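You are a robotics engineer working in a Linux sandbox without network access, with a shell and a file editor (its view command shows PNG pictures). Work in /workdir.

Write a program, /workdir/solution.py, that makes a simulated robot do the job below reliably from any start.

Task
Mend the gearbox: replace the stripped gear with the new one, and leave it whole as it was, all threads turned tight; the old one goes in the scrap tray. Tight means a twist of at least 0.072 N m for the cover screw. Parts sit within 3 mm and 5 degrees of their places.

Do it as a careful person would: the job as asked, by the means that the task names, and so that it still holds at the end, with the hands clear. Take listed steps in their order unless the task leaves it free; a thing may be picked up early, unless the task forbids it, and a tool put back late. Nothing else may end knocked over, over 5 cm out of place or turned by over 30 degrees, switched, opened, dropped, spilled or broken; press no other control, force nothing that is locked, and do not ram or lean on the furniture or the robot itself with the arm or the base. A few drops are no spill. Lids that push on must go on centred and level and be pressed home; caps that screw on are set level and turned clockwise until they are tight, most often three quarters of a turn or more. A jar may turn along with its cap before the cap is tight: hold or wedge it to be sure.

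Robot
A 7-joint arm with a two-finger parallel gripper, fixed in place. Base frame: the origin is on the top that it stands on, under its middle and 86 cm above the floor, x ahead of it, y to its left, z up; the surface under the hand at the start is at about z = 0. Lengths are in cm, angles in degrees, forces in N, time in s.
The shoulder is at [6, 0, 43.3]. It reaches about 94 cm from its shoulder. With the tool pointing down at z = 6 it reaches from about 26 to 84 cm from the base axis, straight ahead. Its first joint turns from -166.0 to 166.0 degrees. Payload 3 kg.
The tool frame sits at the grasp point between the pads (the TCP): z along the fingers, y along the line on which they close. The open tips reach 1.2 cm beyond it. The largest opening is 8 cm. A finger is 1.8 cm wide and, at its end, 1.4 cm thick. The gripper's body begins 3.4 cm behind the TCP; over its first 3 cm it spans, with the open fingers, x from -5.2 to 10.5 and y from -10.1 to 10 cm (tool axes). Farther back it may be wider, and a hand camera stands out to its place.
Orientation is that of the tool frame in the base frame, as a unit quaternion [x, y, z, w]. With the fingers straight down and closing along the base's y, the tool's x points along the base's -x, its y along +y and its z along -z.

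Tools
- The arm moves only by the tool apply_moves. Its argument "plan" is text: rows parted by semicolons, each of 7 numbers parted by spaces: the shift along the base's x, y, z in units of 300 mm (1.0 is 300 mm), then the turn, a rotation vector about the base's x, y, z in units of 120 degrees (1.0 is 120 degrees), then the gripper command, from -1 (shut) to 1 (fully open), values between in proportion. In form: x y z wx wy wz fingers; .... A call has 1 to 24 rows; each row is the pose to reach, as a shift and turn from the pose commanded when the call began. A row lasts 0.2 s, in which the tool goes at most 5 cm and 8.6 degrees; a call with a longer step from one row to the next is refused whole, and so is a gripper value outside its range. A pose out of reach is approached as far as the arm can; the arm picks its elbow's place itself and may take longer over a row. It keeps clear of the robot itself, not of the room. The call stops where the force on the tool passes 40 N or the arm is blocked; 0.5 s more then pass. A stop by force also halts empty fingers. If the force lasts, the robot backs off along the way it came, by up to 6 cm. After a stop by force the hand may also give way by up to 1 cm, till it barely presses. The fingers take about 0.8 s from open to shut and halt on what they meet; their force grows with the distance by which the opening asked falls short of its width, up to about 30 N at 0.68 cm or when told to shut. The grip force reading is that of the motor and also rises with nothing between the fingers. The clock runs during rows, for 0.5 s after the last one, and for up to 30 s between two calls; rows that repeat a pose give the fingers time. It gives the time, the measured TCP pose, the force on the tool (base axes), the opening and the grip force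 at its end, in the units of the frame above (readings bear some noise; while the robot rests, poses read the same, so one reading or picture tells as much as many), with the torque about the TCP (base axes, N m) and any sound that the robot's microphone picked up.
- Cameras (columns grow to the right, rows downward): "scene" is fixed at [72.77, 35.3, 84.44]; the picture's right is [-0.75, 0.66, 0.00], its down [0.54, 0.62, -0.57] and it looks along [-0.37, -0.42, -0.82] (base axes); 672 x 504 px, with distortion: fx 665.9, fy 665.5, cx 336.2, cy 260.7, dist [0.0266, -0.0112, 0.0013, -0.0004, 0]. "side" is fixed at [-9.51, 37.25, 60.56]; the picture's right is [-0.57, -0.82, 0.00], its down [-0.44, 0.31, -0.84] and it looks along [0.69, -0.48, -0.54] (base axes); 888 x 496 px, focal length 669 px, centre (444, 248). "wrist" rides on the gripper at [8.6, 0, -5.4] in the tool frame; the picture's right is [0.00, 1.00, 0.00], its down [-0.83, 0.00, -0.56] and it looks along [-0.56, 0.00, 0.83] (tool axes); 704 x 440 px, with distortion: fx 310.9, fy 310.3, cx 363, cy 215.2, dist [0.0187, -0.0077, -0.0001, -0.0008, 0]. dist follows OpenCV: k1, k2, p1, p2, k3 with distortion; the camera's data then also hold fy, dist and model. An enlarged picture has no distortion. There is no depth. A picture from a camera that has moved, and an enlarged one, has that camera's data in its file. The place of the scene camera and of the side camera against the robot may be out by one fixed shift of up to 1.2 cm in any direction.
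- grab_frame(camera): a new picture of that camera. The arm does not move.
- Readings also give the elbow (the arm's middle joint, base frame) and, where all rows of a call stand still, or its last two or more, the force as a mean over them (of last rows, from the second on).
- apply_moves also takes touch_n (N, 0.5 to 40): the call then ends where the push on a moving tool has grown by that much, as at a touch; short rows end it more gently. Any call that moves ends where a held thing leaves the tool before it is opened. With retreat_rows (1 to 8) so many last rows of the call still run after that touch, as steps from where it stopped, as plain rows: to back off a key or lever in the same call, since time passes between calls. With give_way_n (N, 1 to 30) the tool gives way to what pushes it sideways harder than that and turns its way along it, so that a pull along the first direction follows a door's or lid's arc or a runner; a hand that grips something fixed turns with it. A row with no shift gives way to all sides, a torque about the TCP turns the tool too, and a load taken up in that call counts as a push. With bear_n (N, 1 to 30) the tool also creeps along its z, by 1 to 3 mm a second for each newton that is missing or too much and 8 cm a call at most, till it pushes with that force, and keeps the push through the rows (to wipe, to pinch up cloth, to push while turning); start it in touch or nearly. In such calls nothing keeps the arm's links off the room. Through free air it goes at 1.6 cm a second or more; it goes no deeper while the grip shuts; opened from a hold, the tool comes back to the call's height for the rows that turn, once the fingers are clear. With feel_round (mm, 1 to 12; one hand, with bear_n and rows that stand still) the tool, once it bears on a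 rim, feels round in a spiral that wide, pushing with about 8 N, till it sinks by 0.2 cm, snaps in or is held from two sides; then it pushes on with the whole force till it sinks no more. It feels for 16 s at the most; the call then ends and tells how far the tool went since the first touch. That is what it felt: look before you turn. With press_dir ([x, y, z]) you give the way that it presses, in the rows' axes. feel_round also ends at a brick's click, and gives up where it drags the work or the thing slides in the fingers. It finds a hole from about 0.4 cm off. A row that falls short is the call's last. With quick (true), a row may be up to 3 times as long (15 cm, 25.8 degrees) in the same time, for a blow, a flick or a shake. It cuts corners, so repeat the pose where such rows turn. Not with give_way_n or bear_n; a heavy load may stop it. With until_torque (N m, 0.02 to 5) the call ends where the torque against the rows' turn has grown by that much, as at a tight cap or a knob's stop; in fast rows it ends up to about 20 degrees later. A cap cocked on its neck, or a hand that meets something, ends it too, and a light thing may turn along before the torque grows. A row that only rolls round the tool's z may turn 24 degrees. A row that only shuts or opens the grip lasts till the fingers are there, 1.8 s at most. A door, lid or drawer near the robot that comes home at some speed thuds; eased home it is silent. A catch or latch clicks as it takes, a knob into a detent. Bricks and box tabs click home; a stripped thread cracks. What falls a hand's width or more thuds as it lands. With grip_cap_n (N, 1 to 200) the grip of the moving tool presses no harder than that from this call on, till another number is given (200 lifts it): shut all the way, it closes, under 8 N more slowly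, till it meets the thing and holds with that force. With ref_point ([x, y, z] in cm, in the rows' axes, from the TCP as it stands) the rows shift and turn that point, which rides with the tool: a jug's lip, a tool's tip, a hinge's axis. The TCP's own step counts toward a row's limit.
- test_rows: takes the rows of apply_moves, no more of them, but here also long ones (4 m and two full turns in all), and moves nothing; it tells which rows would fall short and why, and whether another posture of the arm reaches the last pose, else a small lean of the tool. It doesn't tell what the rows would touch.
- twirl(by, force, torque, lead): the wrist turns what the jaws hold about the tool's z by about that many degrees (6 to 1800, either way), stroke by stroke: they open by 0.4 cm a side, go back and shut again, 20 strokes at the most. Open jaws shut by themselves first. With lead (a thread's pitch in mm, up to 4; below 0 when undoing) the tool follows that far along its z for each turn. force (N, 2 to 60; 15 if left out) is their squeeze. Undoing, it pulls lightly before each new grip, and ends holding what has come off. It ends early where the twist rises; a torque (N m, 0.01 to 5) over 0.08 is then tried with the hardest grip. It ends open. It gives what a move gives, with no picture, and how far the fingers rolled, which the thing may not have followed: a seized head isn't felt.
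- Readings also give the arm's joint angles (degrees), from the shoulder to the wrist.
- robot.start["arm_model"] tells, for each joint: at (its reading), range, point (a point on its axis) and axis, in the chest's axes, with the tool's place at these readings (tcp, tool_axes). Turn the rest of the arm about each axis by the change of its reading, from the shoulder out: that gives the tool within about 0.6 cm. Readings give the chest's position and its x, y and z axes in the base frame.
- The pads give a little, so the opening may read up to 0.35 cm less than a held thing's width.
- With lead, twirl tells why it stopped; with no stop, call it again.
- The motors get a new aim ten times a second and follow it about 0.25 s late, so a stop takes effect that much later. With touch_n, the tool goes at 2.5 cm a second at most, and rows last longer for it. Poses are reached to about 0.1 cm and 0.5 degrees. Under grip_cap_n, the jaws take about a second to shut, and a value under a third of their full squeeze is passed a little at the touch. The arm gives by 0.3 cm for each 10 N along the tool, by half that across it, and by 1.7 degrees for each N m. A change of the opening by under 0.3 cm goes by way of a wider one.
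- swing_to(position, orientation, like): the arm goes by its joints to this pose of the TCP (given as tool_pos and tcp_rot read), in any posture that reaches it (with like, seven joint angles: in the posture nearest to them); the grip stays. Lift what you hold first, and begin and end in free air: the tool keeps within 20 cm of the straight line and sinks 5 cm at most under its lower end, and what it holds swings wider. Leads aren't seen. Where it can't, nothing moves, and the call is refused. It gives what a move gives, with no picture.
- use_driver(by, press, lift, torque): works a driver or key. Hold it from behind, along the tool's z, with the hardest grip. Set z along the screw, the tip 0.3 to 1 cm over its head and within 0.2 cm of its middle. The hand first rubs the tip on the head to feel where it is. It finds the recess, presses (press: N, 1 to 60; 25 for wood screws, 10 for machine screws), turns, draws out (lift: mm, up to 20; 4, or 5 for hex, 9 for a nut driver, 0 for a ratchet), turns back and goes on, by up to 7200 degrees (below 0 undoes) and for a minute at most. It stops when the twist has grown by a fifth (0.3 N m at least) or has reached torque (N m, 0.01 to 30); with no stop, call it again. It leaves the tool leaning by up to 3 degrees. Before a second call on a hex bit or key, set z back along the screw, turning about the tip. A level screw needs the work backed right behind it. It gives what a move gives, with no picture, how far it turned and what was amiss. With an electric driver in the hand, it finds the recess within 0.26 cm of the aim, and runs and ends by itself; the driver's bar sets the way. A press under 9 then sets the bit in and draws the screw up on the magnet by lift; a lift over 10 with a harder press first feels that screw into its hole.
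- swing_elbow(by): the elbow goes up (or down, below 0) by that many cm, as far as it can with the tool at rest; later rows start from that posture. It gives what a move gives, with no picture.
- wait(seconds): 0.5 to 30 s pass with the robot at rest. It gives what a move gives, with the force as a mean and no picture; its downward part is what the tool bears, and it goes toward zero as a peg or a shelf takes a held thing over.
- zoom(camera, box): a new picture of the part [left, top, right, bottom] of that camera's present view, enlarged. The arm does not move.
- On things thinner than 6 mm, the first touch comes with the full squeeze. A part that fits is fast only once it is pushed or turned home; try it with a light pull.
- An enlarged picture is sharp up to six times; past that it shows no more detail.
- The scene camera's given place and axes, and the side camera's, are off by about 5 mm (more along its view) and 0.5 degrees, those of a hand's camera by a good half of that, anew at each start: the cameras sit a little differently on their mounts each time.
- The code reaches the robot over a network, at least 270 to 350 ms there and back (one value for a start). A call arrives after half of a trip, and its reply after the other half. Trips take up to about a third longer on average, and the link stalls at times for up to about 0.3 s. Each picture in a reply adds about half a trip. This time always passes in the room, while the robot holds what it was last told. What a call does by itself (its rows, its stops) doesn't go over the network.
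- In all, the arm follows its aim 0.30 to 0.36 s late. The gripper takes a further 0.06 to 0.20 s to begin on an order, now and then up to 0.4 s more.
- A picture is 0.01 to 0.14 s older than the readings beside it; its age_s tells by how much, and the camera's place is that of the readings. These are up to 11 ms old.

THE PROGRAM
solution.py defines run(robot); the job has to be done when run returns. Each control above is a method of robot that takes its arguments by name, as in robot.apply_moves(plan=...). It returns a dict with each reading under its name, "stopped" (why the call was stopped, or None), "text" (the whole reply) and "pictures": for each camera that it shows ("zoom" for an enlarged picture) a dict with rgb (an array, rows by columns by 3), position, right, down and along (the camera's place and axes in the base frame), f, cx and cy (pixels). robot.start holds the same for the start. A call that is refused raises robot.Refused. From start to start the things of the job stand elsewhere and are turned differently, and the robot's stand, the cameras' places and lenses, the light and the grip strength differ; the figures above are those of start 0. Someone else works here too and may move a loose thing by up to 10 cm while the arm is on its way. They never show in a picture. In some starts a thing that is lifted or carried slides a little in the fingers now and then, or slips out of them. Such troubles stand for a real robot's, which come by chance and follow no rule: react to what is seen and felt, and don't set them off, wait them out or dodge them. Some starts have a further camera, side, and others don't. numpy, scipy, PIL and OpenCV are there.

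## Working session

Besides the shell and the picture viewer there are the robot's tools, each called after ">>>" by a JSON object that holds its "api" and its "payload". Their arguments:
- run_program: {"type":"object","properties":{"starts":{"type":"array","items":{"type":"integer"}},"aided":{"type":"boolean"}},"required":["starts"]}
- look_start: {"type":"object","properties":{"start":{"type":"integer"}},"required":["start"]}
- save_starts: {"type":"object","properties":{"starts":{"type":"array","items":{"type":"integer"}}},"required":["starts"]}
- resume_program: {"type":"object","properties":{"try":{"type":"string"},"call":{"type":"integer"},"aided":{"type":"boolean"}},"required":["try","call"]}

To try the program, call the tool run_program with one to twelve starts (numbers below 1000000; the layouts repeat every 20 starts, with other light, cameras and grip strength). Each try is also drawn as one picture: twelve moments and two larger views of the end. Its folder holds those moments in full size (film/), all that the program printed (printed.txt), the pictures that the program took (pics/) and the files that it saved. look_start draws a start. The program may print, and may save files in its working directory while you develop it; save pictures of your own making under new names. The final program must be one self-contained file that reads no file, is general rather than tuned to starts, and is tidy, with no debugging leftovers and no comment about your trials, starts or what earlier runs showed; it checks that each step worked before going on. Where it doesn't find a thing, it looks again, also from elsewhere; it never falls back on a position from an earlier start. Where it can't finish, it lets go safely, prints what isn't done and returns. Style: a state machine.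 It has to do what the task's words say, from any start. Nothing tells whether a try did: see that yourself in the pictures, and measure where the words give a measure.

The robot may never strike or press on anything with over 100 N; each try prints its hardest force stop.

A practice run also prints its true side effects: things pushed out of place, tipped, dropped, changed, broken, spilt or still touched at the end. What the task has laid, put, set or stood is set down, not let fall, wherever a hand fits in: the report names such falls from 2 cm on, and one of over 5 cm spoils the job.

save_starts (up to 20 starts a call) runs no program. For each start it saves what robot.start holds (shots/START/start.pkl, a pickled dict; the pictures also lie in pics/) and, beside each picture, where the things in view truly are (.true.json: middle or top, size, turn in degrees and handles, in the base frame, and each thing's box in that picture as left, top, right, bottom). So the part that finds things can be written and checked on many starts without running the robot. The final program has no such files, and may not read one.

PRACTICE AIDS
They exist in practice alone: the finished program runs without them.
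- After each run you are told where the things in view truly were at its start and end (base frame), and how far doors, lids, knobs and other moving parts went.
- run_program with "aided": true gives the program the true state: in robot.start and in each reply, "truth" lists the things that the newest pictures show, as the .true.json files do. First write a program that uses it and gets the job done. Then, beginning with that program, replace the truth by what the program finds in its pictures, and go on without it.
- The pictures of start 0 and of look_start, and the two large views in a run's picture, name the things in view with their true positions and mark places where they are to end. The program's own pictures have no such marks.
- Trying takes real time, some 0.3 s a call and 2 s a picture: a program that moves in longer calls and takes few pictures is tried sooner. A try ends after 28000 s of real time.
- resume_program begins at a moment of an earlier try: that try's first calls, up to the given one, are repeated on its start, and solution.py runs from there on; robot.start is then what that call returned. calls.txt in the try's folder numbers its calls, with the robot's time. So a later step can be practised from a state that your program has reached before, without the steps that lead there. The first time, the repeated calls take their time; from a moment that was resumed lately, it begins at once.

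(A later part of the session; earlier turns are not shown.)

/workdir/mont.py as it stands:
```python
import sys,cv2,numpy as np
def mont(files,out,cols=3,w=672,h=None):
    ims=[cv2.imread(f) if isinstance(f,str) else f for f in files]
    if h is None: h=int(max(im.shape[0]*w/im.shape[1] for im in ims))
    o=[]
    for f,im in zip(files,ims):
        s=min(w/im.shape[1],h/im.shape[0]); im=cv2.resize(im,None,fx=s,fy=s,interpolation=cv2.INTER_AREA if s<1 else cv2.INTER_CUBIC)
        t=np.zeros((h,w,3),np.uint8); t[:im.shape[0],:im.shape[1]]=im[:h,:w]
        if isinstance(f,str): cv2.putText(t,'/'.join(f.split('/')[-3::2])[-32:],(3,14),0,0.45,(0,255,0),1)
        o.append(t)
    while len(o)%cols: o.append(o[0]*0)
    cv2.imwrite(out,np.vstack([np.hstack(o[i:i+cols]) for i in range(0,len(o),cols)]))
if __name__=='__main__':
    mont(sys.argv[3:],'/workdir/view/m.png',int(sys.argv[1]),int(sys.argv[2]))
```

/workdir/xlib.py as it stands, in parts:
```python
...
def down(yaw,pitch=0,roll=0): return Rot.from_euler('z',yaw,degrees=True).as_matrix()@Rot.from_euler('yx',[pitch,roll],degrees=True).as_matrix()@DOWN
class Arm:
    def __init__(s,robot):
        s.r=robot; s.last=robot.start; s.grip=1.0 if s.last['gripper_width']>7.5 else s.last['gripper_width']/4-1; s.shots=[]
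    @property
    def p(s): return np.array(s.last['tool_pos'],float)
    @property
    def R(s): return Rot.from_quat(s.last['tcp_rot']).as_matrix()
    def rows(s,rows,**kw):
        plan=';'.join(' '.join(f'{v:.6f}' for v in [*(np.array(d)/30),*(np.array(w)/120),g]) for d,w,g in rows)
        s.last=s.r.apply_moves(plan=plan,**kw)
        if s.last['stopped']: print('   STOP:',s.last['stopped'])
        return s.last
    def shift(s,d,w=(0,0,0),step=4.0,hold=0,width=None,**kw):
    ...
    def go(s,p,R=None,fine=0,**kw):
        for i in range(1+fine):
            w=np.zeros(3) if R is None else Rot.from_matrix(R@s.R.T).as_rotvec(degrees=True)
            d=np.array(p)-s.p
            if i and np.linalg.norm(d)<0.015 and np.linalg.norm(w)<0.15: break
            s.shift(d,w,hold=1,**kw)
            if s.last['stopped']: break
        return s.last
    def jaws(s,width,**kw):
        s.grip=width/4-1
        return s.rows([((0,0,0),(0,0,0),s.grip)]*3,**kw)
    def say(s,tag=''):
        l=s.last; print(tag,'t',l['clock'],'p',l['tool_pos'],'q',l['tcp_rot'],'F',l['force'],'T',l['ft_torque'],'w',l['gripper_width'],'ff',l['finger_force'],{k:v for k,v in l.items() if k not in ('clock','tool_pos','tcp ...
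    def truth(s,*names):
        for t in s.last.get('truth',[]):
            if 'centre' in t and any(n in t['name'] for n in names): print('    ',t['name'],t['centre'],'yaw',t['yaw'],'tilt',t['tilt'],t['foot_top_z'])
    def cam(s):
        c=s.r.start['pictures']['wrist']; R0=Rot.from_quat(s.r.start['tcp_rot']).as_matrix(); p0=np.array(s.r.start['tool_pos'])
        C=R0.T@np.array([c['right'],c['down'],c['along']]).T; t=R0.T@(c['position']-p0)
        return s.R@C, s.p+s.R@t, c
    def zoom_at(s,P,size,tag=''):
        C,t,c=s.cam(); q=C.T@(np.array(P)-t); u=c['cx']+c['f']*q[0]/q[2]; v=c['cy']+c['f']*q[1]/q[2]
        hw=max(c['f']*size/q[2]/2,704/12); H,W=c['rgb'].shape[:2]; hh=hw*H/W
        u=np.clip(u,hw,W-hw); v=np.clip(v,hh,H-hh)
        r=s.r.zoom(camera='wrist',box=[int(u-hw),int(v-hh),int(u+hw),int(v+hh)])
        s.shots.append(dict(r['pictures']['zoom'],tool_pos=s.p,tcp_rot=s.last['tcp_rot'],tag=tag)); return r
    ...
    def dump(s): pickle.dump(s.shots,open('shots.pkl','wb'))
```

View /workdir/view/m.png

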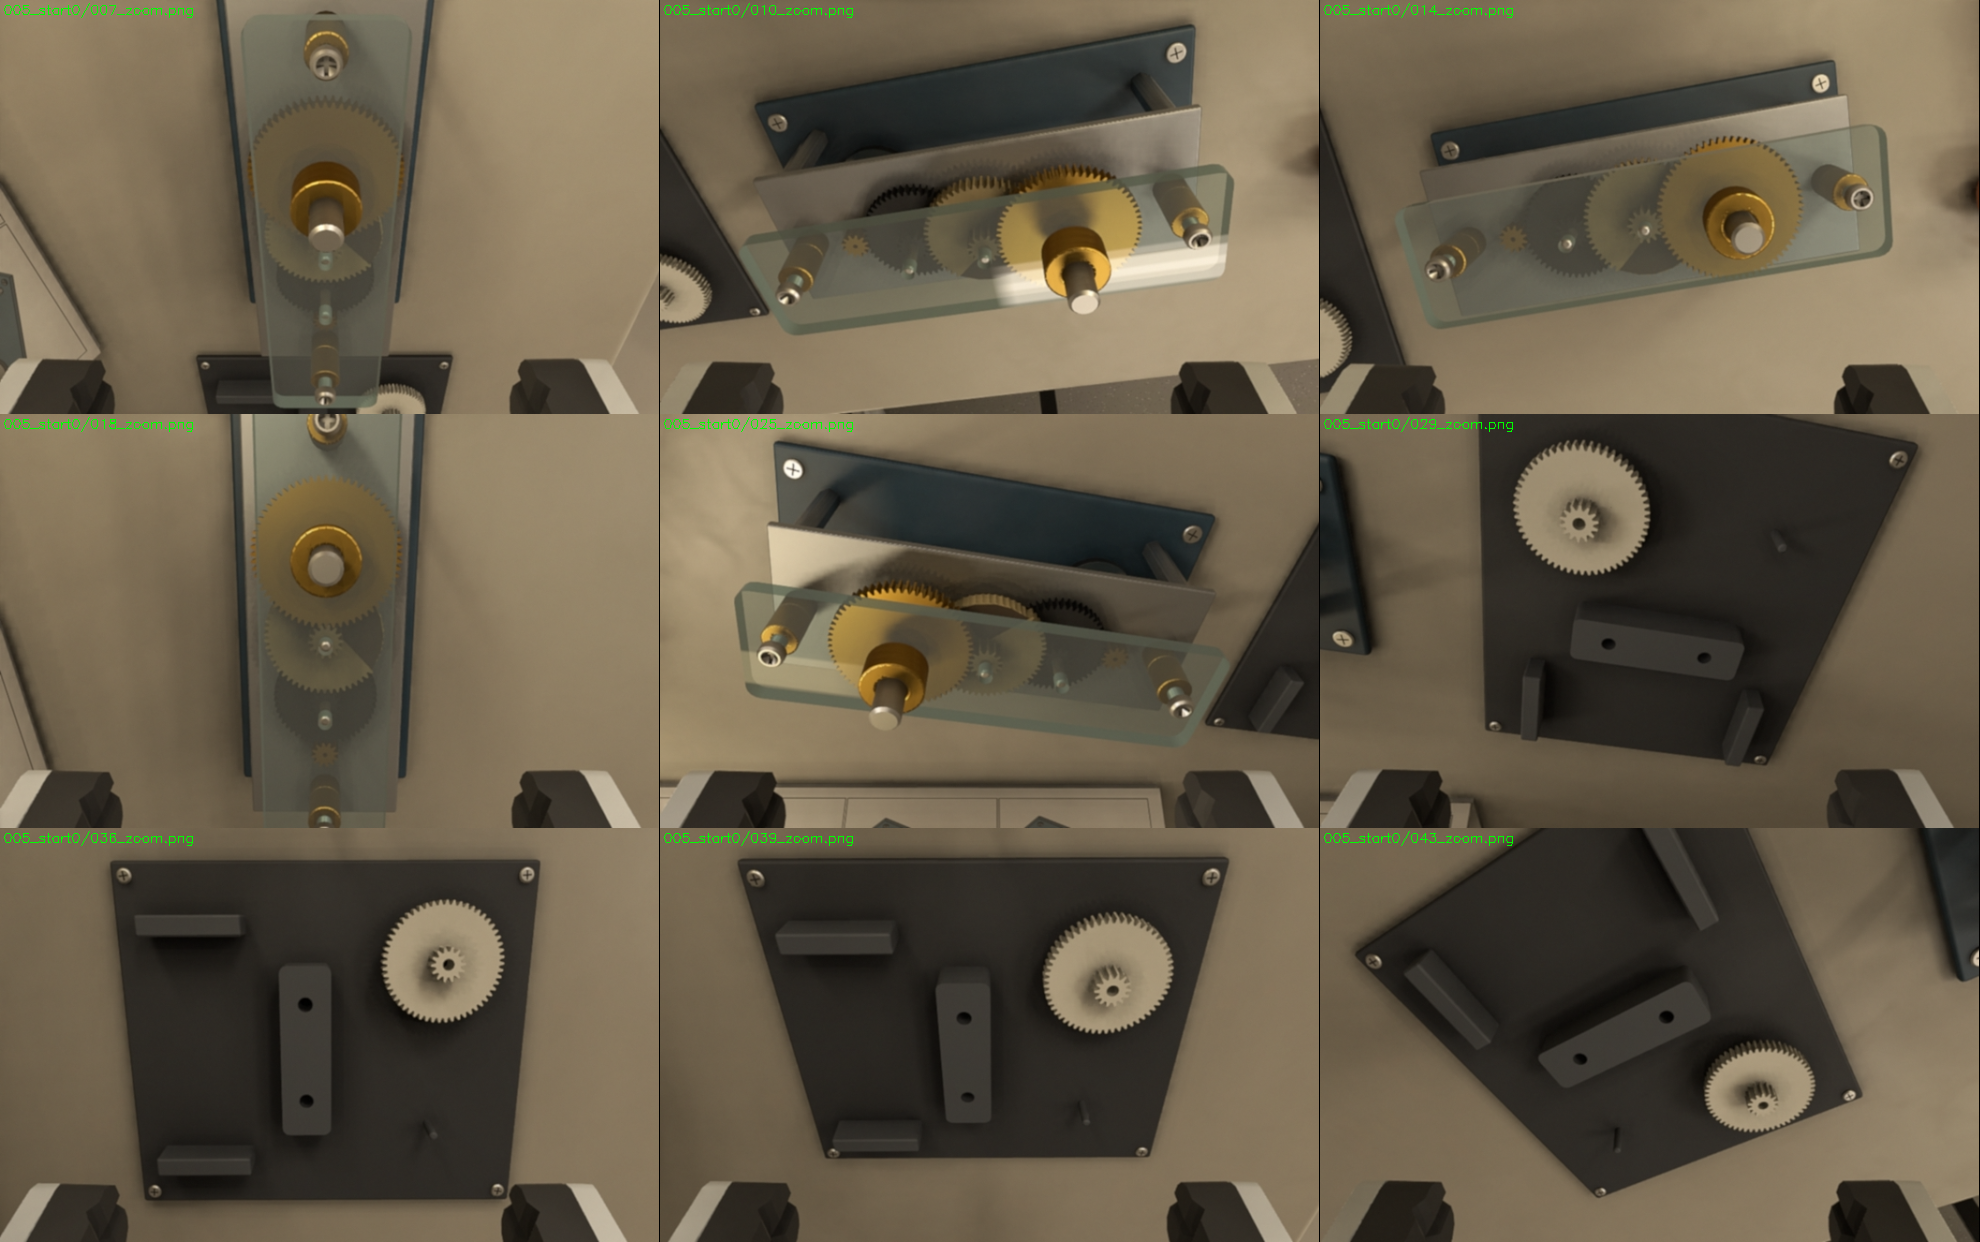

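```bash
cd /workdir; cat > geo.py <<'E'
import numpy as np, cv2, pickle
from scipy.spatial.transform import Rotation as Rot
from scipy.optimize import least_squares
np.set_printoptions(precision=3,suppress=True,linewidth=160)
def pose(s,he=np.zeros(6)):
    C=np.array([s['right'],s['down'],s['along']]).T
    return C@Rot.from_rotvec(he[3:]).as_matrix(), s['position']+C@he[:3]
def proj(s,P,he=np.zeros(6)):
    C,t=pose(s,he); q=(np.asarray(P,float)-t)@C
    x,y=q[...,0]/q[...,2],q[...,1]/q[...,2]
    if 'dist' in s:
        k1,k2,p1,p2,k3=s['dist']; r=x*x+y*y; g=1+r*(k1+r*(k2+r*k3))
        x,y=x*g+2*p1*x*y+p2*(r+2*x*x),y*g+p1*(r+2*y*y)+2*p2*x*y
    return np.stack([s['cx']+s['f']*x,s['cy']+s.get('fy',s['f'])*y],-1)
def ray(s,uv,he=np.zeros(6)):
    C,t=pose(s,he); return t,C@np.array([(uv[0]-s['cx'])/s['f'],(uv[1]-s['cy'])/s['f'],1])
def onz(s,uv,z,he=np.zeros(6)):
    t,d=ray(s,uv,he); return t+d*(z-t[2])/d[2]
def ortho(s,P,half,res,he=np.zeros(6),img=None):
    n=int(half/res); g=np.arange(-n,n+1)*res; X,Y=np.meshgrid(g+P[0],g+P[1])
    uv=proj(s,np.stack([X,Y,X*0+P[2]],-1),he).astype(np.float32)
    return cv2.remap(s['rgb'].astype(np.float32) if img is None else img,uv[...,0],uv[...,1],cv2.INTER_CUBIC,borderMode=cv2.BORDER_REPLICATE)
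def ring(s,P,r,pol,search,he=np.zeros(6),res=0.015):
    o=ortho(s,P,r+search+6*res,res,he).mean(2); o=cv2.GaussianBlur(o,(0,0),1.2)
    gx,gy=cv2.Sobel(o,5,1,0),cv2.Sobel(o,5,0,1); m=np.hypot(gx,gy); k=1/(m+np.percentile(m,80)+1); gx*=k; gy*=k
    n=int(r/res)+4; g=np.arange(-n,n+1); X,Y=np.meshgrid(g,g); d=np.hypot(X,Y)+1e-6; w=np.exp(-.5*((d-r/res)/1.2)**2); w/=w.sum()
    c=-(cv2.matchTemplate(gx,(w*X/d).astype('f'),cv2.TM_CCORR)+cv2.matchTemplate(gy,(w*Y/d).astype('f'),cv2.TM_CCORR))*pol
    j,i=np.unravel_index(c[1:-1,1:-1].argmax(),c[1:-1,1:-1].shape); j+=1;i+=1
    f=lambda a,b,c:0.5*(a-c)/(a-2*b+c)
    x=i+f(*c[j,i-1:i+2])-(c.shape[1]-1)/2; y=j+f(*c[j-1:j+2,i])-(c.shape[0]-1)/2
    return np.array(P)+[x*res,y*res,0],c[j,i]
def tri(obs,he=np.zeros(6)):
    A=0;b=0
    for s,uv in obs:
        t,d=ray(s,uv,he); d/=np.linalg.norm(d); M=np.eye(3)-np.outer(d,d); A=A+M; b=b+M@t
    return np.linalg.solve(A,b)
E
cat > t1.py <<'E'
from geo import *
S=[s for s in pickle.load(open('runs/005_start0/shots.pkl','rb')) if 'dist' not in s]
k=704/660
v={1:(660,0),2:(1320,0),5:(660,414),6:(1320,414),8:(0,828),9:(660,828),10:(1320,828),0:(0,0),3:(0,414)}
def T(*o): return tri([(S[i],((x-v[i][0])*k,(y-v[i][1])*k)) for i,x,y in o])-[50.9,-4.9,0]
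print('m1',T((8,123,875),(9,755,878)),'m2',T((8,527,874),(9,1211,877)),'m3',T((8,154,1191),(9,833,1153),(10,1373,961),(6,1760,760)) ,'m4',T((8,497,1190),(9,1142,1152),(6,1898,459),(10,1600,1192)))
print('m1',T((8,123,875),(9,755,878),(6,1494,726)),'m2',T((8,527,874),(9,1211,877),(10,1850,1096)))
print('h1',T((8,305,1004),(9,964,1018),(10,1666,1016),(6,1608,643)),'h2',T((8,306,1101),(9,967,1097),(10,1580,1058),(6,1704,657)))
print('bore',T((8,448,964),(9,1112,990),(10,1763,1105),(6,1579,523)),'peg',T((8,433,1136),(9,1087,1122),(10,1616,1150),(6,1781,546)))
print('b-',T((1,1176,52),(2,1820,83)),T((1,777,122),(2,1450,150)))
print('shaft',T((1,1084,302),(2,1747,237),(5,884,717),(3,326,568)),'s0',T((1,1200,239),(2,1861,197),(5,769,657)),'s1',T((1,787,297),(2,1437,271),(5,1182,710)))
for z in (0.3,0.4):print(onz(S[5],((792-660)*k,(469-414)*k),z)-[50.9,-4.9,0],onz(S[5],((1192-660)*k,(534-414)*k),z)-[50.9,-4.9,0])
E
python3 t1.py
```

```text
m1 [15.508 -8.259  0.521] m2 [15.497  7.815  0.614] m3 [29.572 -8.202  0.54 ] m4 [29.688  7.966  0.396]
m1 [15.419 -8.223  0.456] m2 [15.588  7.837  0.617]
h1 [20.541 -0.962  1.762] h2 [24.635 -0.979  1.761]
bore [18.911  4.47   2.56 ] peg [26.291  4.482  1.643]
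b- [-8.946 -3.63   0.504] [ 9.634 -3.62   0.475]
shaft [-3.135 -0.07  11.148] s0 [-7.423  0.01   8.943] s1 [ 7.485 -0.088  9.036]
[-9.581  3.488  0.3  ] [9.171 3.541 0.3  ]
[-9.547  3.525  0.4  ] [9.12  3.577 0.4  ]
```

```bash
cd /workdir; cat > t2.py <<'E'
from geo import *
runs={0:([50.9,-4.9],0),5:([35.9,-4.9],0),7:([4.9,55.9],90),12:([55.9,-4.9],0)}
F={'m1':([15.5,-8.2,.5],.29,1),'m2':([15.5,7.9,.5],.29,1),'m3':([29.6,-8.2,.5],.29,1),'m4':([29.6,7.9,.5],.29,1),'h1':([20.55,-.95,1.8],.28,-1),'h2':([24.6,-.95,1.8],.28,-1),'bore':([18.95,4.5,2.6],.2,-1),
'b1':([-9.3,-3.55,.5],.37,1),'b2':([9.3,-3.55,.5],.37,1),'b3':([-9.3,3.55,.5],.37,1),'b4':([9.3,3.55,.5],.37,1),'shaft':([-3.1,0,11.2],.42,1),'gear':([18.95,4.5,1.45],2.13,1),'bush':([-3.1,0,9.8],1.08,1)}
names=list(F)
SH={k:[s for s in pickle.load(open(f'runs/005_start{k}/shots.pkl','rb')) if 'dist' not in s] for k in runs}
def W(k,p):
    g,a=runs[k]; return Rot.from_euler('z',a,degrees=True).apply(p)+[*g,0]
he={k:np.zeros(6) for k in runs}; P=np.array([F[n][0] for n in names],float)
for it,search in enumerate((.7,.3,.1)):
    obs=[]
    for k in runs:
        for i,s in enumerate(SH[k]):
            for j,n in enumerate(names):
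                p=W(k,P[j]); uv=proj(s,p,he[k])
                if not(15<uv[0]<690 and 15<uv[1]<425): continue
                q,sc=ring(s,p,F[n][1],F[n][2],search,he[k])
                if sc>0.35: obs.append((k,i,j,proj(s,q,he[k]),sc))
    def res(x):
        H=dict(zip(runs,x[:24].reshape(4,6))); Q=x[24:].reshape(-1,3)
        return np.concatenate([proj(SH[k][i],W(k,Q[j]),H[k])-uv for k,i,j,uv,sc in obs]+[(Q-P).ravel()*.1])
    r=least_squares(res,np.r_[np.concatenate(list(he.values())),P.ravel()],loss='cauchy',f_scale=[2,1,.5][it])
    he=dict(zip(runs,r.x[:24].reshape(4,6))); P=r.x[24:].reshape(-1,3); e=np.linalg.norm(r.fun[:2*len(obs)].reshape(-1,2),axis=1)
    print(it,len(obs),np.median(e))
for k in runs: print(k,he[k][:3],np.degrees(he[k][3:]))
for j,n in enumerate(names):
    m=[o[2]==j for o in obs]; print(n,P[j],sum(m),np.median(e[m]).round(2),(e[m]>1.5).sum(),np.mean([o[4] for o in obs if o[2]==j]).round(2))
for k in runs: print(k,[np.median([x for o,x in zip(obs,e) if o[0]==k and o[1]==i] or [0]).round(2).item() for i in range(11)])
pickle.dump(he,open('he005.pkl','wb'))
E
python3 t2.py
```

```text
0 230 0.6893275209758796
1 213 0.5382361959988335
2 198 0.47507253635851876
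0 [0.212 0.105 0.391] [0.116 0.041 0.075]
5 [-0.3   -0.095 -0.398] [0.187 0.037 0.144]
7 [-0.228 -0.111  0.655] [ 0.076 -0.261  0.029]
12 [-0.111 -0.143  0.15 ] [0.079 0.107 0.135]
m1 [15.693 -7.884  0.523] 24 0.4 1 0.53
m2 [15.704  7.932  0.541] 18 0.49 0 0.52
m3 [29.511 -7.907  0.514] 18 0.5 2 0.53
m4 [29.531  7.923  0.53 ] 20 0.52 0 0.54
h1 [20.616 -0.795  1.843] 20 0.47 1 0.7
h2 [24.618 -0.801  1.841] 20 0.47 1 0.69
bore [19.016  4.511  2.655] 20 0.4 0 0.65
b1 [-9.03  -3.482  0.696] 8 0.59 2 0.45
b2 [ 9.169 -3.496  0.648] 9 0.22 0 0.53
b3 [-8.991  3.553  0.746] 8 0.48 0 0.5
b4 [9.069 3.527 0.502] 5 0.2 0 0.39
shaft [-3.116  0.009 11.22 ] 18 1.66 10 0.44
gear [18.95  4.5   1.45] 0 nan 0 nan
bush [-3.117  0.019  9.801] 10 0.4 2 0.41
0 [0.35, 0.54, 1.7, 1.15, 0.42, 1.03, 0.93, 1.14, 0.5, 1.15, 1.59]
5 [0.23, 0.29, 0.07, 2.74, 0.74, 0.17, 0.3, 0.18, 0.21, 0.39, 0.4]
7 [1.05, 1.29, 1.62, 2.43, 0.6, 0.74, 0.16, 0.43, 0.22, 0.92, 1.08]
12 [0.16, 0.64, 0.17, 0.95, 1.54, 0.26, 0.63, 0.24, 0.13, 0.74, 0.36]
numpy/_core/fromnumeric.py:3860: RuntimeWarning: Mean of empty slice.
  return _methods._mean(a, axis=axis, dtype=dtype,
numpy/_core/_methods.py:144: RuntimeWarning: invalid value encountered in scalar divide
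  ret = ret.dtype.type(ret / rcount)
```

```bash
cd /workdir; cat >> t2.py <<'E'
print()
for k in runs:
    for i in range(6,11):
        o=[x for x in obs if x[0]==k and x[1]==i and x[2]<7]
        if len(o)<5: continue
        s=SH[k][i]
        f=lambda d:np.concatenate([proj(s,W(k,P[j])+[d[0],d[1],d[2]],he[k])-uv for _,_,j,uv,_ in o])
        r=least_squares(f,np.zeros(3),loss='cauchy',f_scale=.5); print(k,i,r.x,np.abs(r.fun).mean().round(2),np.abs(f(np.zeros(3))).mean().round(2), s['age_s'])
E
python3 t2.py 2>&1| tail -21; python3 -c "
import pickle,numpy as np
for k in (0,7):
  S=pickle.load(open(f'runs/005_start{k}/shots.pkl','rb'))
  for a,b in zip(S[1::2],S[2::2]): print(np.round(a['position']-b['position'],3),np.round(a['along']-b['along'],4),b['f'],b['cx'],b['cy'])
"
```

```text
0 6 [-0.031 -0.    -0.016] 0.08 0.59 0.029
0 7 [-0.046 -0.004 -0.008] 0.07 0.69 0.019
0 8 [-0.003  0.019 -0.005] 0.14 0.33 0.017
0 9 [0.007 0.038 0.009] 0.11 0.66 0.046
0 10 [0.028 0.055 0.021] 0.19 0.86 0.035
5 6 [ 0.002  0.004 -0.015] 0.07 0.18 0.104
5 7 [-0.007  0.003  0.008] 0.06 0.12 0.114
5 8 [ 0.008  0.003 -0.004] 0.1 0.17 0.132
5 9 [ 0.003  0.015 -0.015] 0.11 0.25 0.119
5 10 [0.016 0.003 0.004] 0.04 0.27 0.114
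7 6 [-0.003  0.001  0.018] 0.13 0.19 0.095
7 7 [0.004 0.012 0.015] 0.1 0.29 0.101
7 8 [-0.003 -0.001  0.016] 0.1 0.13 0.089
7 9 [ 0.037 -0.007  0.028] 0.19 0.62 0.102
7 10 [ 0.041 -0.008 -0.007] 0.26 0.71 0.1
12 6 [ 0.012 -0.028 -0.004] 0.08 0.36 0.033
12 7 [-0.009 -0.007  0.003] 0.07 0.21 0.031
12 8 [0.003 0.004 0.007] 0.07 0.11 0.034
12 9 [-0.018 -0.023 -0.002] 0.1 0.51 0.03
12 10 [-0.012 -0.012  0.001] 0.11 0.23 0.049
[-0.01 -0.01  0.  ] [-0.0001 -0.0001  0.    ] 541.0 345.3 221.0
[0. 0. 0.] [-0.0001  0.      0.    ] 530.6 350.5 226.9
[-0.01  0.   -0.01] [-0.0003 -0.0003 -0.0001] 532.6 353.0 229.5
[ 0.    0.   -0.01] [0. 0. 0.] 532.8 350.5 221.0
[0.   0.   0.01] [-0.0001  0.      0.    ] 532.6 353.9 227.8
[0.   0.01 0.  ] [0.0001 0.     0.    ] 532.8 353.9 221.0
[ 0.    0.   -0.01] [ 0.0001 -0.0001  0.0001] 514.9 352.1 225.1
[0. 0. 0.] [-0.0001  0.0001 -0.0001] 500.0 351.3 221.7
[0. 0. 0.] [0. 0. 0.] 511.1 347.3 226.7
[0.   0.01 0.01] [0.0003 0.     0.0002] 503.6 356.1 226.6
[ 0.   -0.01  0.  ] [-0.0001  0.0001  0.    ] 512.7 354.6 222.6
[-0.01  0.   -0.01] [-0.0001 -0.0001 -0.0001] 534.9 355.6 225.3
[0.01 0.   0.  ] [-0.0001 -0.0001  0.    ] 530.8 348.9 221.9
[0. 0. 0.] [ 0.0001 -0.0002  0.    ] 534.7 354.7 228.7
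[0.   0.   0.01] [0.     0.0001 0.    ] 532.2 348.0 224.4
[0.   0.   0.01] [0.     0.0001 0.    ] 532.8 352.2 224.4
[0. 0. 0.] [0.0001 0.0002 0.0001] 532.8 350.5 222.7
[ 0.   -0.01 -0.01] [ 0.0001 -0.0002  0.    ] 507.4 351.3 226.6
[ 0.01 -0.01  0.  ] [-0.0002 -0.0001  0.    ] 507.4 352.9 225.0
[-0.01 -0.01 -0.01] [-0.0001 -0.0001 -0.0001] 507.4 350.5 225.0
[0. 0. 0.] [0.     0.0001 0.    ] 511.1 355.4 221.8
[ 0.    0.   -0.01] [-0.0001 -0.0001  0.    ] 501.9 351.3 224.2
```

```bash
cd /workdir; sed -i '/^print()$/,$d' t2.py; cat >> t2.py <<'E'
print()
obs=[o for o in obs if names[o[2]] not in('shaft','gear')]
def WW(k,j,Q,D):
    d=D[0 if j<7 else 1]; c=np.array([22.6,0,0]) if j<7 else np.zeros(3)
    return W(k,Rot.from_rotvec(d[3:]).apply(Q[j]-c)+c+d[:3])
def res(x):
    H=dict(zip(runs,x[:24].reshape(4,6))); D=dict(zip(runs,x[24:72].reshape(4,2,6))); Q=x[72:].reshape(-1,3)
    return np.concatenate([proj(SH[k][i],WW(k,j,Q,D[k]),H[k])-uv for k,i,j,uv,sc in obs]+[(Q-P).ravel()*.1,(x[24:72].reshape(-1,6)*[1,1,1,30,30,30]).ravel()])
r=least_squares(res,np.r_[np.concatenate(list(he.values())),np.zeros(48),P.ravel()],loss='cauchy',f_scale=.4)
e=np.linalg.norm(r.fun[:2*len(obs)].reshape(-1,2),axis=1)
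for n,k in enumerate(runs):
    print(k,r.x[6*n:6*n+6]*[1,1,1,57.3,57.3,57.3]); print(r.x[24+12*n:36+12*n].reshape(2,6)*[1,1,1,57.3,57.3,57.3])
    print(k,[np.median([x for o,x in zip(obs,e) if o[0]==k and o[1]==i] or [0]).round(2).item() for i in range(11)])
for n,p in zip(names,r.x[72:].reshape(-1,3)): print(n,p)
E
python3 t2.py 2>&1| tail -30
```

```text
0 [0.236 0.044 0.379 0.03  0.043 0.059]
[[-0.022  0.047 -0.001  0.01   0.013  0.029]
 [-0.026  0.022 -0.024 -0.069 -0.016  0.031]]
0 [0.3, 0.38, 0.23, 0.12, 0.13, 0.21, 0.26, 0.36, 0.25, 0.43, 0.55]
5 [-0.294 -0.106 -0.375  0.182  0.033  0.149]
[[ 0.008  0.009 -0.03   0.013  0.009 -0.02 ]
 [ 0.003  0.013 -0.008  0.091  0.04  -0.006]]
5 [0.19, 0.18, 0.21, 0.0, 0.06, 0.24, 0.1, 0.25, 0.13, 0.26, 0.26]
7 [-0.235 -0.121  0.664 -0.052 -0.241  0.024]
[[ 0.016 -0.034  0.028 -0.054 -0.089  0.016]
 [ 0.014 -0.034  0.002 -0.008  0.001 -0.034]]
7 [0.06, 0.15, 0.39, 0.17, 0.17, 0.4, 0.24, 0.22, 0.26, 0.5, 0.25]
12 [-0.105 -0.14   0.153  0.062  0.071  0.152]
[[-0.003 -0.022  0.005  0.03   0.066 -0.025]
 [ 0.01  -0.001  0.032 -0.012 -0.026  0.009]]
12 [0.15, 0.16, 0.32, 0.23, 1.07, 0.15, 0.31, 0.23, 0.52, 0.36, 0.13]
m1 [15.691 -7.888  0.529]
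m2 [15.698  7.922  0.554]
m3 [29.504 -7.896  0.533]
m4 [29.518  7.917  0.547]
h1 [20.611 -0.792  1.849]
h2 [24.61  -0.795  1.852]
bore [19.011  4.511  2.657]
b1 [-9.04  -3.487  0.665]
b2 [ 9.181 -3.49   0.66 ]
b3 [-8.989  3.547  0.741]
b4 [9.191 3.539 0.695]
shaft [-3.116  0.009 11.22 ]
gear [18.95  4.5   1.45]
bush [-3.12   0.018  9.792]
```

```bash
cd /workdir
python3 - <<'E'
s=open('xlib.py').read()
s=s.replace("class Arm:","_log=open('log.txt','w',buffering=1)\ndef print(*a): _log.write(' '.join(map(str,a))+'\\n')\nclass Arm:")
s=s.replace("s.shots=[]\n","s.shots=[]\n        s.pics=dict(s.last['pictures'])\n        for c in ('wrist','side','scene'):\n            if c not in s.pics: s.pics[c]=robot.grab_frame(camera=c)['pictures'][c]\n        if s.last['finger_force']>5: s.grip=-1\n",1)
s=s.replace("s.r.start['pictures']","s.pics")
s=s.replace("""{k:v for k,v in l.items() if k not in (""","""{k:v for k,v in l.items() if not k.startswith('stopped') and k not in (""")
s=s.replace("print('   STOP:',s.last['stopped'])","print('   STOP:',s.last['stopped'].split('; the commanded')[0])")
s+='''
    def twirl(s,**kw):
        s.last=s.r.twirl(**kw); s.grip=-1 if s.last['finger_force']>5 else s.last['gripper_width']/4-1; s.say('twirl '+str(s.last['stopped'])); return s.last
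    def peek(s,*names):
        s.last['truth']=s.r.grab_frame(camera='scene')['truth']; s.truth(*names)
'''
open('xlib.py','w').write(s)
E
cat > e.py <<'E'
G=np.array([50.9,-4.9,0]); W=lambda u,v,z:G+[u,v,z]
def run(robot):
    a=Arm(robot)
    a.shift([0,0,2.5]); a.go(W(7.3,0,13.5),down(0)); a.say('up'); a.truth('cover screw'); a.zoom_at(a.p+[0,0,-1.5],4)
    a.go(W(24.6,-.8,13)); a.go(W(24.6,-.8,4.7),down(0),fine=3); a.say('over'); a.zoom_at(a.p+[0,0,-2],4)
    a.shift([0,0,-1.9],step=.15,touch_n=4); a.say('in'); a.truth('cover screw'); a.zoom_at(a.p+[0,0,-1.5],4)
    a.jaws(1.8); a.shift([0,0,3]); a.truth('cover screw');a.zoom_at(W(24.6,-.8,2),4)
    a.go(W(24.6,-.8,14)); a.go(W(-7.3,0,14),down(0)); a.go(W(-7.3,0,9.88),down(0),fine=2); a.say('s2')
    a.twirl(by=-900,force=30,lead=-0.8); a.peek('cover screw')
    a.shift([0,0,-.15])
    for i in range(3):
        a.twirl(by=-1800,force=30,lead=-0.8); a.peek('cover screw')
        if a.last['stopped']: break
    a.shift([0,0,2.5]); a.go(W(-7.3,0,15),down(0)); a.say('up'); a.truth('cover screw'); a.zoom_at(a.p+[0,0,-1.5],4)
    a.go(W(20.6,-.8,15)); a.go(W(20.6,-.8,4.7),down(0),fine=3); a.say('over'); a.zoom_at(a.p+[0,0,-2],4)
    a.shift([0,0,-1.9],step=.15,touch_n=4); a.say('in'); a.truth('cover screw'); a.zoom_at(a.p+[0,0,-1.5],4)
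    a.jaws(1.8); a.shift([0,0,3]); a.truth('cover screw');a.zoom_at(W(20.6,-.8,2),4)
    a.go(W(20.6,-.8,15)); a.dump()
E
cat xlib.py e.py > solution.py
```

```text
(no output)
```

>>> {"api": "resume_program", "payload": {"try": "004_start0", "call": 23, "aided": true}}

```text
start 0: the program ran to its end; ended at 260 s after 42 calls; force stops 0; side effects: pressed on riser with the arm or base; picture: runs/006_start0/film.png
truly, at the start (base frame, cm): black gear middle [53.7, -4.9, 6.4], turned 180.0 degrees; new gear middle [69.9, -0.4, 1.5], turned 180.0 degrees; brass output gear middle [47.8, -4.9, 8.4], turned 180.0 degrees; gearbox cover middle [50.9, -4.9, 8.9], turned 180.0 degrees; cover screw middle [58.2, -4.9, 8.2], turned -180.0 degrees; cover screw middle [43.6, -4.9, 8.2], turned -180.0 degrees; stripped gear middle [50.9, -4.9, 6.7], turned 180.0 degrees; scrap tray top [25.4, -10.6, 0.4], turned -172.0 degrees; leaflet middle [46.0, -32.2, 13.3], turned -171.0 degrees; scrap tray middle [25.4, -10.6, 1.3], turned -172.0 degrees; cross screwdriver middle [24.6, -0.7, 1.5], turned 175.0 degrees; black wall adapter middle [65.0, -55.3, 17.0], turned 180.0 degrees
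truly, at the end (base frame, cm): black gear middle [53.7, -4.9, 6.4], turned 180.0 degrees; new gear middle [69.9, -0.4, 1.5], turned 180.0 degrees; brass output gear middle [47.8, -4.9, 8.4], turned 180.0 degrees; gearbox cover middle [50.9, -4.9, 8.9], turned 180.0 degrees; cover screw middle [65.2, -4.9, 0.8], turned -138.0 degrees; cover screw middle [43.6, -4.9, 8.2], turned -180.0 degrees; stripped gear middle [50.9, -4.9, 6.7], turned 180.0 degrees; scrap tray top [25.4, -10.6, 0.4], turned -172.0 degrees; leaflet middle [46.0, -32.2, 13.3], turned -171.0 degrees; cross screwdriver middle [24.6, -0.7, 1.5], turned 175.0 degrees; scrap tray middle [25.4, -10.6, 1.3], turned -172.0 degrees
```

```bash
cd /workdir; d=$(ls -d runs/* | tail -1); cat $d/log.txt | cut -c1-250; python3 mont.py 4 480 $(ls $d/pics/*zoom.png| tail -8)
```

```text
   STOP: stopped in row 4: the arm was blocked (forearm on something outside)
up t 211.2 p [57.67, -4.04, 12.79] q [0.825, 0.565, -0.006, 0.006] F [1.9, 1.1, 1.5] T [-0.1, 0.09, -0.06] w 0.72 ff 30.4 {'out of reach, approached as far as the arm can': 'row 4 (row 4: joint 7 at its end (1 is at the shoulder); short by 0.1 cm and
     cover screw [57.7, -4.0, 11.1] yaw -137.0 tilt 2 [10.2, 11.9]
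     cover screw [43.6, -4.9, 8.2] yaw -180.0 tilt 0 [7.4, 9.0]
over t 218.6 p [65.36, -4.69, 12.73] q [0.829, 0.559, -0.003, 0.005] F [-0.6, -0.3, -0.1] T [0.01, 0.05, 0.01] w 0.73 ff 30.4 {'out of reach, approached as far as the arm can': 'row 1 (row 1: joint 7 at its end (1 is at the shoulder); short by 0.8 cm
in t 222.9 p [65.31, -4.76, 10.85] q [0.829, 0.559, -0.003, 0.005] F [-0.8, -0.2, 0.2] T [0.01, -0.01, 0.04] w 0.73 ff 30.5 {'hardest press of base, trunk or arm so far': '380 N', 'stops so far': 1}
     cover screw [65.2, -4.9, 9.1] yaw -138.0 tilt 2 [8.3, 9.9]
     cover screw [43.6, -4.9, 8.2] yaw -180.0 tilt 0 [7.4, 9.0]
     cover screw [65.2, -4.9, 0.8] yaw -138.0 tilt 0 [0.0, 1.6]
     cover screw [43.6, -4.9, 8.2] yaw -180.0 tilt 0 [7.4, 9.0]
s2 t 233.4 p [65.34, -4.84, 13.77] q [0.829, 0.559, -0.003, 0.005] F [-0.6, -0.3, 0.7] T [0.0, 0.0, -0.02] w 1.85 ff 0.0 {'out of reach, approached as far as the arm can': 'row 1 (row 1: joint 7 at its end (1 is at the shoulder); short by 1.5 cm and 
twirl the jaws are shut, and hold nothing t 236.2 p [65.34, -4.83, 13.77] q [0.829, 0.559, -0.003, 0.005] F [0.0, 0.3, -0.5] T [-0.03, 0.0, -0.01] w 0.01 ff 20.9 {'mean force': [-0.05, -0.18, -0.15], 'hardest press of base, trunk or arm so far': '380
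     cover screw [65.2, -4.9, 0.8] yaw -138.0 tilt 0 [0.0, 1.6]
     cover screw [43.6, -4.9, 8.2] yaw -180.0 tilt 0 [7.4, 9.0]
twirl the jaws are shut, and hold nothing t 240.6 p [65.35, -4.83, 13.66] q [0.829, 0.559, -0.003, 0.005] F [-0.2, 0.0, 0.6] T [-0.02, 0.01, -0.01] w 0.01 ff 21.0 {'mean force': [-0.04, -0.08, 0.19], 'hardest press of base, trunk or arm so far': '380
     cover screw [65.2, -4.9, 0.8] yaw -138.0 tilt 0 [0.0, 1.6]
     cover screw [43.6, -4.9, 8.2] yaw -180.0 tilt 0 [7.4, 9.0]
up t 243.8 p [65.34, -4.81, 16.18] q [0.829, 0.559, -0.003, 0.005] F [0.4, 1.2, 0.4] T [0.02, -0.01, -0.01] w 0.01 ff 21.5 {'out of reach, approached as far as the arm can': 'row 1 (row 1: joint 7 at its end (1 is at the shoulder); short by 1.5 cm an
     cover screw [65.2, -4.9, 0.8] yaw -138.0 tilt 0 [0.0, 1.6]
     cover screw [43.6, -4.9, 8.2] yaw -180.0 tilt 0 [7.4, 9.0]
over t 250.6 p [65.46, -4.81, 16.18] q [0.829, 0.559, -0.003, 0.005] F [-0.3, -0.6, -0.6] T [-0.01, 0.01, -0.05] w 0.01 ff 20.8 {'out of reach, approached as far as the arm can': 'row 1 (row 1: joint 7 at its end (1 is at the shoulder); short by 0.9 
in t 254.8 p [65.45, -4.86, 14.46] q [0.829, 0.559, -0.003, 0.005] F [0.1, -1.2, -0.3] T [-0.03, -0.01, -0.02] w 0.01 ff 21.0 {'hardest press of base, trunk or arm so far': '380 N', 'stops so far': 1}
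     cover screw [65.2, -4.9, 0.8] yaw -138.0 tilt 0 [0.0, 1.6]
     cover screw [43.6, -4.9, 8.2] yaw -180.0 tilt 0 [7.4, 9.0]
     cover screw [65.2, -4.9, 0.8] yaw -138.0 tilt 0 [0.0, 1.6]
     cover screw [43.6, -4.9, 8.2] yaw -180.0 tilt 0 [7.4, 9.0]
```

```bash
cd /workdir; grep -a "joint angles\|elbow" runs/004_start0/printed.txt; tail -22 runs/006_start0/calls.txt | head -8; ls runs/006_start0/film; python3 mont.py 3 560 runs/004_start0/film/0[147]* runs/004_start0/film/11* runs/006_start0/film/09* runs/006_start0/film/11*
```

```text
joint angles: [15.0, 33.6, -15.7, 132.7, 31.1, 17.0, -28.1]
elbow: [29.89, 4.29, 65.14]
joint angles: [-48.6
44 232.1 s apply_moves
45 233.4 s apply_moves
46 236.2 s twirl
47 236.7 s grab_frame
48 238.1 s apply_moves
49 240.6 s twirl
50 241.0 s grab_frame
51 242.5 s apply_moves
00_0s.png
01_7s.png
02_18s.png
03_23s.png
04_94s.png
05_158s.png
06_207s.png
07_219s.png
08_231s.png
09_237s.png
10_255s.png
11_260s.png
```

View /workdir/view/m.png

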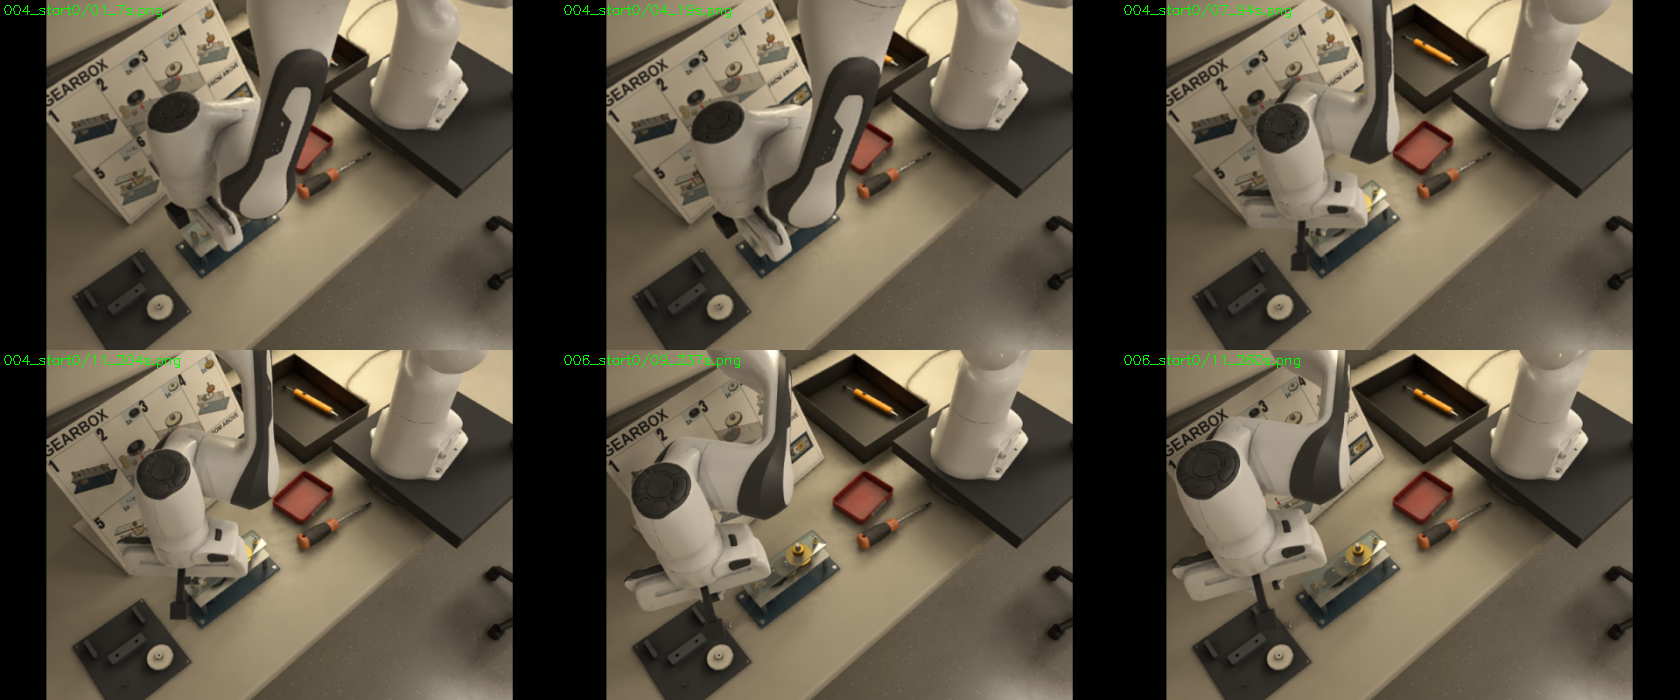

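```bash
cd /workdir
cat >> xlib.py <<'E'
    def js(s,tag=''): print(tag,'t',s.last['clock'],'p',s.last['tool_pos'],'yaw',round(np.degrees(np.arctan2(-s.R[1,0],-s.R[0,0])),1),'J',s.last['joint angles'],'E',s.last['elbow'],s.last.get("joints allow a turn about the tool's z of"))
E
cat > e.py <<'E'
def run(robot):
    a=Arm(robot)
    T={t['name']:t for t in robot.start['truth'] if 'centre' in t}
    G=np.array(T['stripped gear']['centre']); G[2]=0; psi=round((T['stripped gear']['yaw']+180)%360); psi=psi-360 if psi>180 else psi
    Rg=Rot.from_euler('z',psi,degrees=True).as_matrix(); W=lambda u,v,z:G+Rg@[u,v,z]
    a.js('start')
    a.go([*a.p[:2],36],down(0)); a.go(W(0,0,34),down(psi)); a.js('over')
    for u in (-7.3,7.3):
        a.go(W(u,0,15),down(psi)); a.js('low')
        a.last=robot.swing_elbow(by=20); a.js('swung'); print(a.last['stopped'])
        for k in range(2):
          for t in (-96,192,-192,96):
            n=abs(t)//24
            a.rows([((0,0,0),(0,0,t*(i+1)/n),1) for i in range(n)]); a.js(f'roll {t}')
    for u,v,z in ((26.2,4.5,8),(22.6,-5.4,8),(0,0,15),(-7.3,0,15)):
        a.shift([0,0,16-a.p[2]]);a.go(W(u,v,16),down(psi));a.go(W(u,v,z),down(psi)); a.js('low')
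E
cat xlib.py e.py > solution.py
```

```text
(no output)
```

>>> {"api": "run_program", "payload": {"starts": [5,7,12], "aided": true}}

```text
start 5: the program ran to its end; ended at 68 s after 34 calls; force stops 0; side effects: none; picture: runs/007_start5/film.png
truly, at the start (base frame, cm): black gear middle [38.7, -4.9, 6.4], turned 180.0 degrees; new gear middle [54.9, -0.4, 1.5], turned 180.0 degrees; brass output gear middle [32.8, -4.9, 8.4], turned 180.0 degrees; gearbox cover middle [35.9, -4.9, 8.9], turned 180.0 degrees; cover screw middle [43.2, -4.9, 8.2], turned 180.0 degrees; cover screw middle [28.6, -4.9, 8.2], turned 180.0 degrees; stripped gear middle [35.9, -4.9, 6.7], turned 180.0 degrees; scrap tray top [23.4, -13.8, 0.4], turned 160.0 degrees; cross screwdriver middle [23.1, 2.6, 1.5], turned -147.0 degrees; scrap tray middle [23.4, -13.8, 1.3], turned 160.0 degrees
truly, at the end (base frame, cm): black gear middle [38.7, -4.9, 6.4], turned 180.0 degrees; new gear middle [54.9, -0.4, 1.5], turned 180.0 degrees; brass output gear middle [32.8, -4.9, 8.4], turned 180.0 degrees; gearbox cover middle [35.9, -4.9, 8.9], turned 180.0 degrees; cover screw middle [43.2, -4.9, 8.2], turned 180.0 degrees; cover screw middle [28.6, -4.9, 8.2], turned 180.0 degrees; stripped gear middle [35.9, -4.9, 6.7], turned 180.0 degrees; scrap tray top [23.4, -13.8, 0.4], turned 160.0 degrees; cross screwdriver middle [23.1, 2.6, 1.5], turned -147.0 degrees; scrap tray middle [23.4, -13.8, 1.3], turned 160.0 degrees; leaflet middle [37.1, -34.9, 13.3], turned 177.0 degrees

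start 7: the program ran to its end; ended at 68 s after 34 calls; force stops 0; side effects: none; picture: runs/007_start7/film.png
truly, at the start (base frame, cm): black gear middle [4.9, 58.7, 6.4], turned -90.0 degrees; new gear middle [0.4, 74.9, 1.5], turned -90.0 degrees; brass output gear middle [4.9, 52.8, 8.4], turned -90.0 degrees; gearbox cover middle [4.9, 55.9, 8.9], turned -90.0 degrees; cover screw middle [4.9, 63.2, 8.2], turned -90.0 degrees; cover screw middle [4.9, 48.6, 8.2], turned -90.0 degrees; stripped gear middle [4.9, 55.9, 6.7], turned -90.0 degrees; scrap tray top [8.0, 32.1, 0.4], turned -90.0 degrees; scrap tray middle [8.0, 32.1, 1.3], turned -90.0 degrees; leaflet middle [28.7, 51.9, 13.3], turned -92.0 degrees; cross screwdriver middle [-6.9, 34.7, 1.5], turned -113.0 degrees
truly, at the end (base frame, cm): black gear middle [4.9, 58.7, 6.4], turned -90.0 degrees; new gear middle [0.4, 74.9, 1.5], turned -90.0 degrees; brass output gear middle [4.9, 52.8, 8.4], turned -90.0 degrees; gearbox cover middle [4.9, 55.9, 8.9], turned -90.0 degrees; cover screw middle [4.9, 63.2, 8.2], turned -90.0 degrees; cover screw middle [4.9, 48.6, 8.2], turned -90.0 degrees; stripped gear middle [4.9, 55.9, 6.7], turned -90.0 degrees; scrap tray top [8.0, 32.1, 0.4], turned -90.0 degrees; cross screwdriver middle [-6.9, 34.7, 1.5], turned -113.0 degrees; scrap tray middle [8.0, 32.1, 1.3], turned -90.0 degrees; leaflet middle [28.7, 51.9, 13.3], turned -92.0 degrees

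start 12: the program ran to its end; ended at 65 s after 34 calls; force stops 0; side effects: none; picture: runs/007_start12/film.png
truly, at the start (base frame, cm): black gear middle [58.7, -4.9, 6.4], turned 180.0 degrees; new gear middle [74.9, -0.4, 1.5], turned 180.0 degrees; brass output gear middle [52.8, -4.9, 8.4], turned 180.0 degrees; gearbox cover middle [55.9, -4.9, 8.9], turned 180.0 degrees; cover screw middle [63.2, -4.9, 8.2], turned 180.0 degrees; cover screw middle [48.6, -4.9, 8.2], turned 180.0 degrees; stripped gear middle [55.9, -4.9, 6.7], turned 180.0 degrees; scrap tray top [39.3, -10.6, 0.4], turned -2.0 degrees; cross screwdriver middle [34.2, 9.2, 1.5], turned 171.0 degrees
truly, at the end (base frame, cm): black gear middle [58.7, -4.9, 6.4], turned 180.0 degrees; new gear middle [74.9, -0.4, 1.5], turned 180.0 degrees; brass output gear middle [52.8, -4.9, 8.4], turned 180.0 degrees; gearbox cover middle [55.9, -4.9, 8.9], turned 180.0 degrees; cover screw middle [63.2, -4.9, 8.2], turned 180.0 degrees; cover screw middle [48.6, -4.9, 8.2], turned 180.0 degrees; stripped gear middle [55.9, -4.9, 6.7], turned 180.0 degrees; scrap tray top [39.3, -10.6, 0.4], turned -2.0 degrees; scrap tray middle [39.3, -10.6, 1.3], turned -2.0 degrees; cross screwdriver middle [34.2, 9.2, 1.5], turned 171.0 degrees; leaflet middle [62.9, -28.8, 13.3], turned 177.0 degrees
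```

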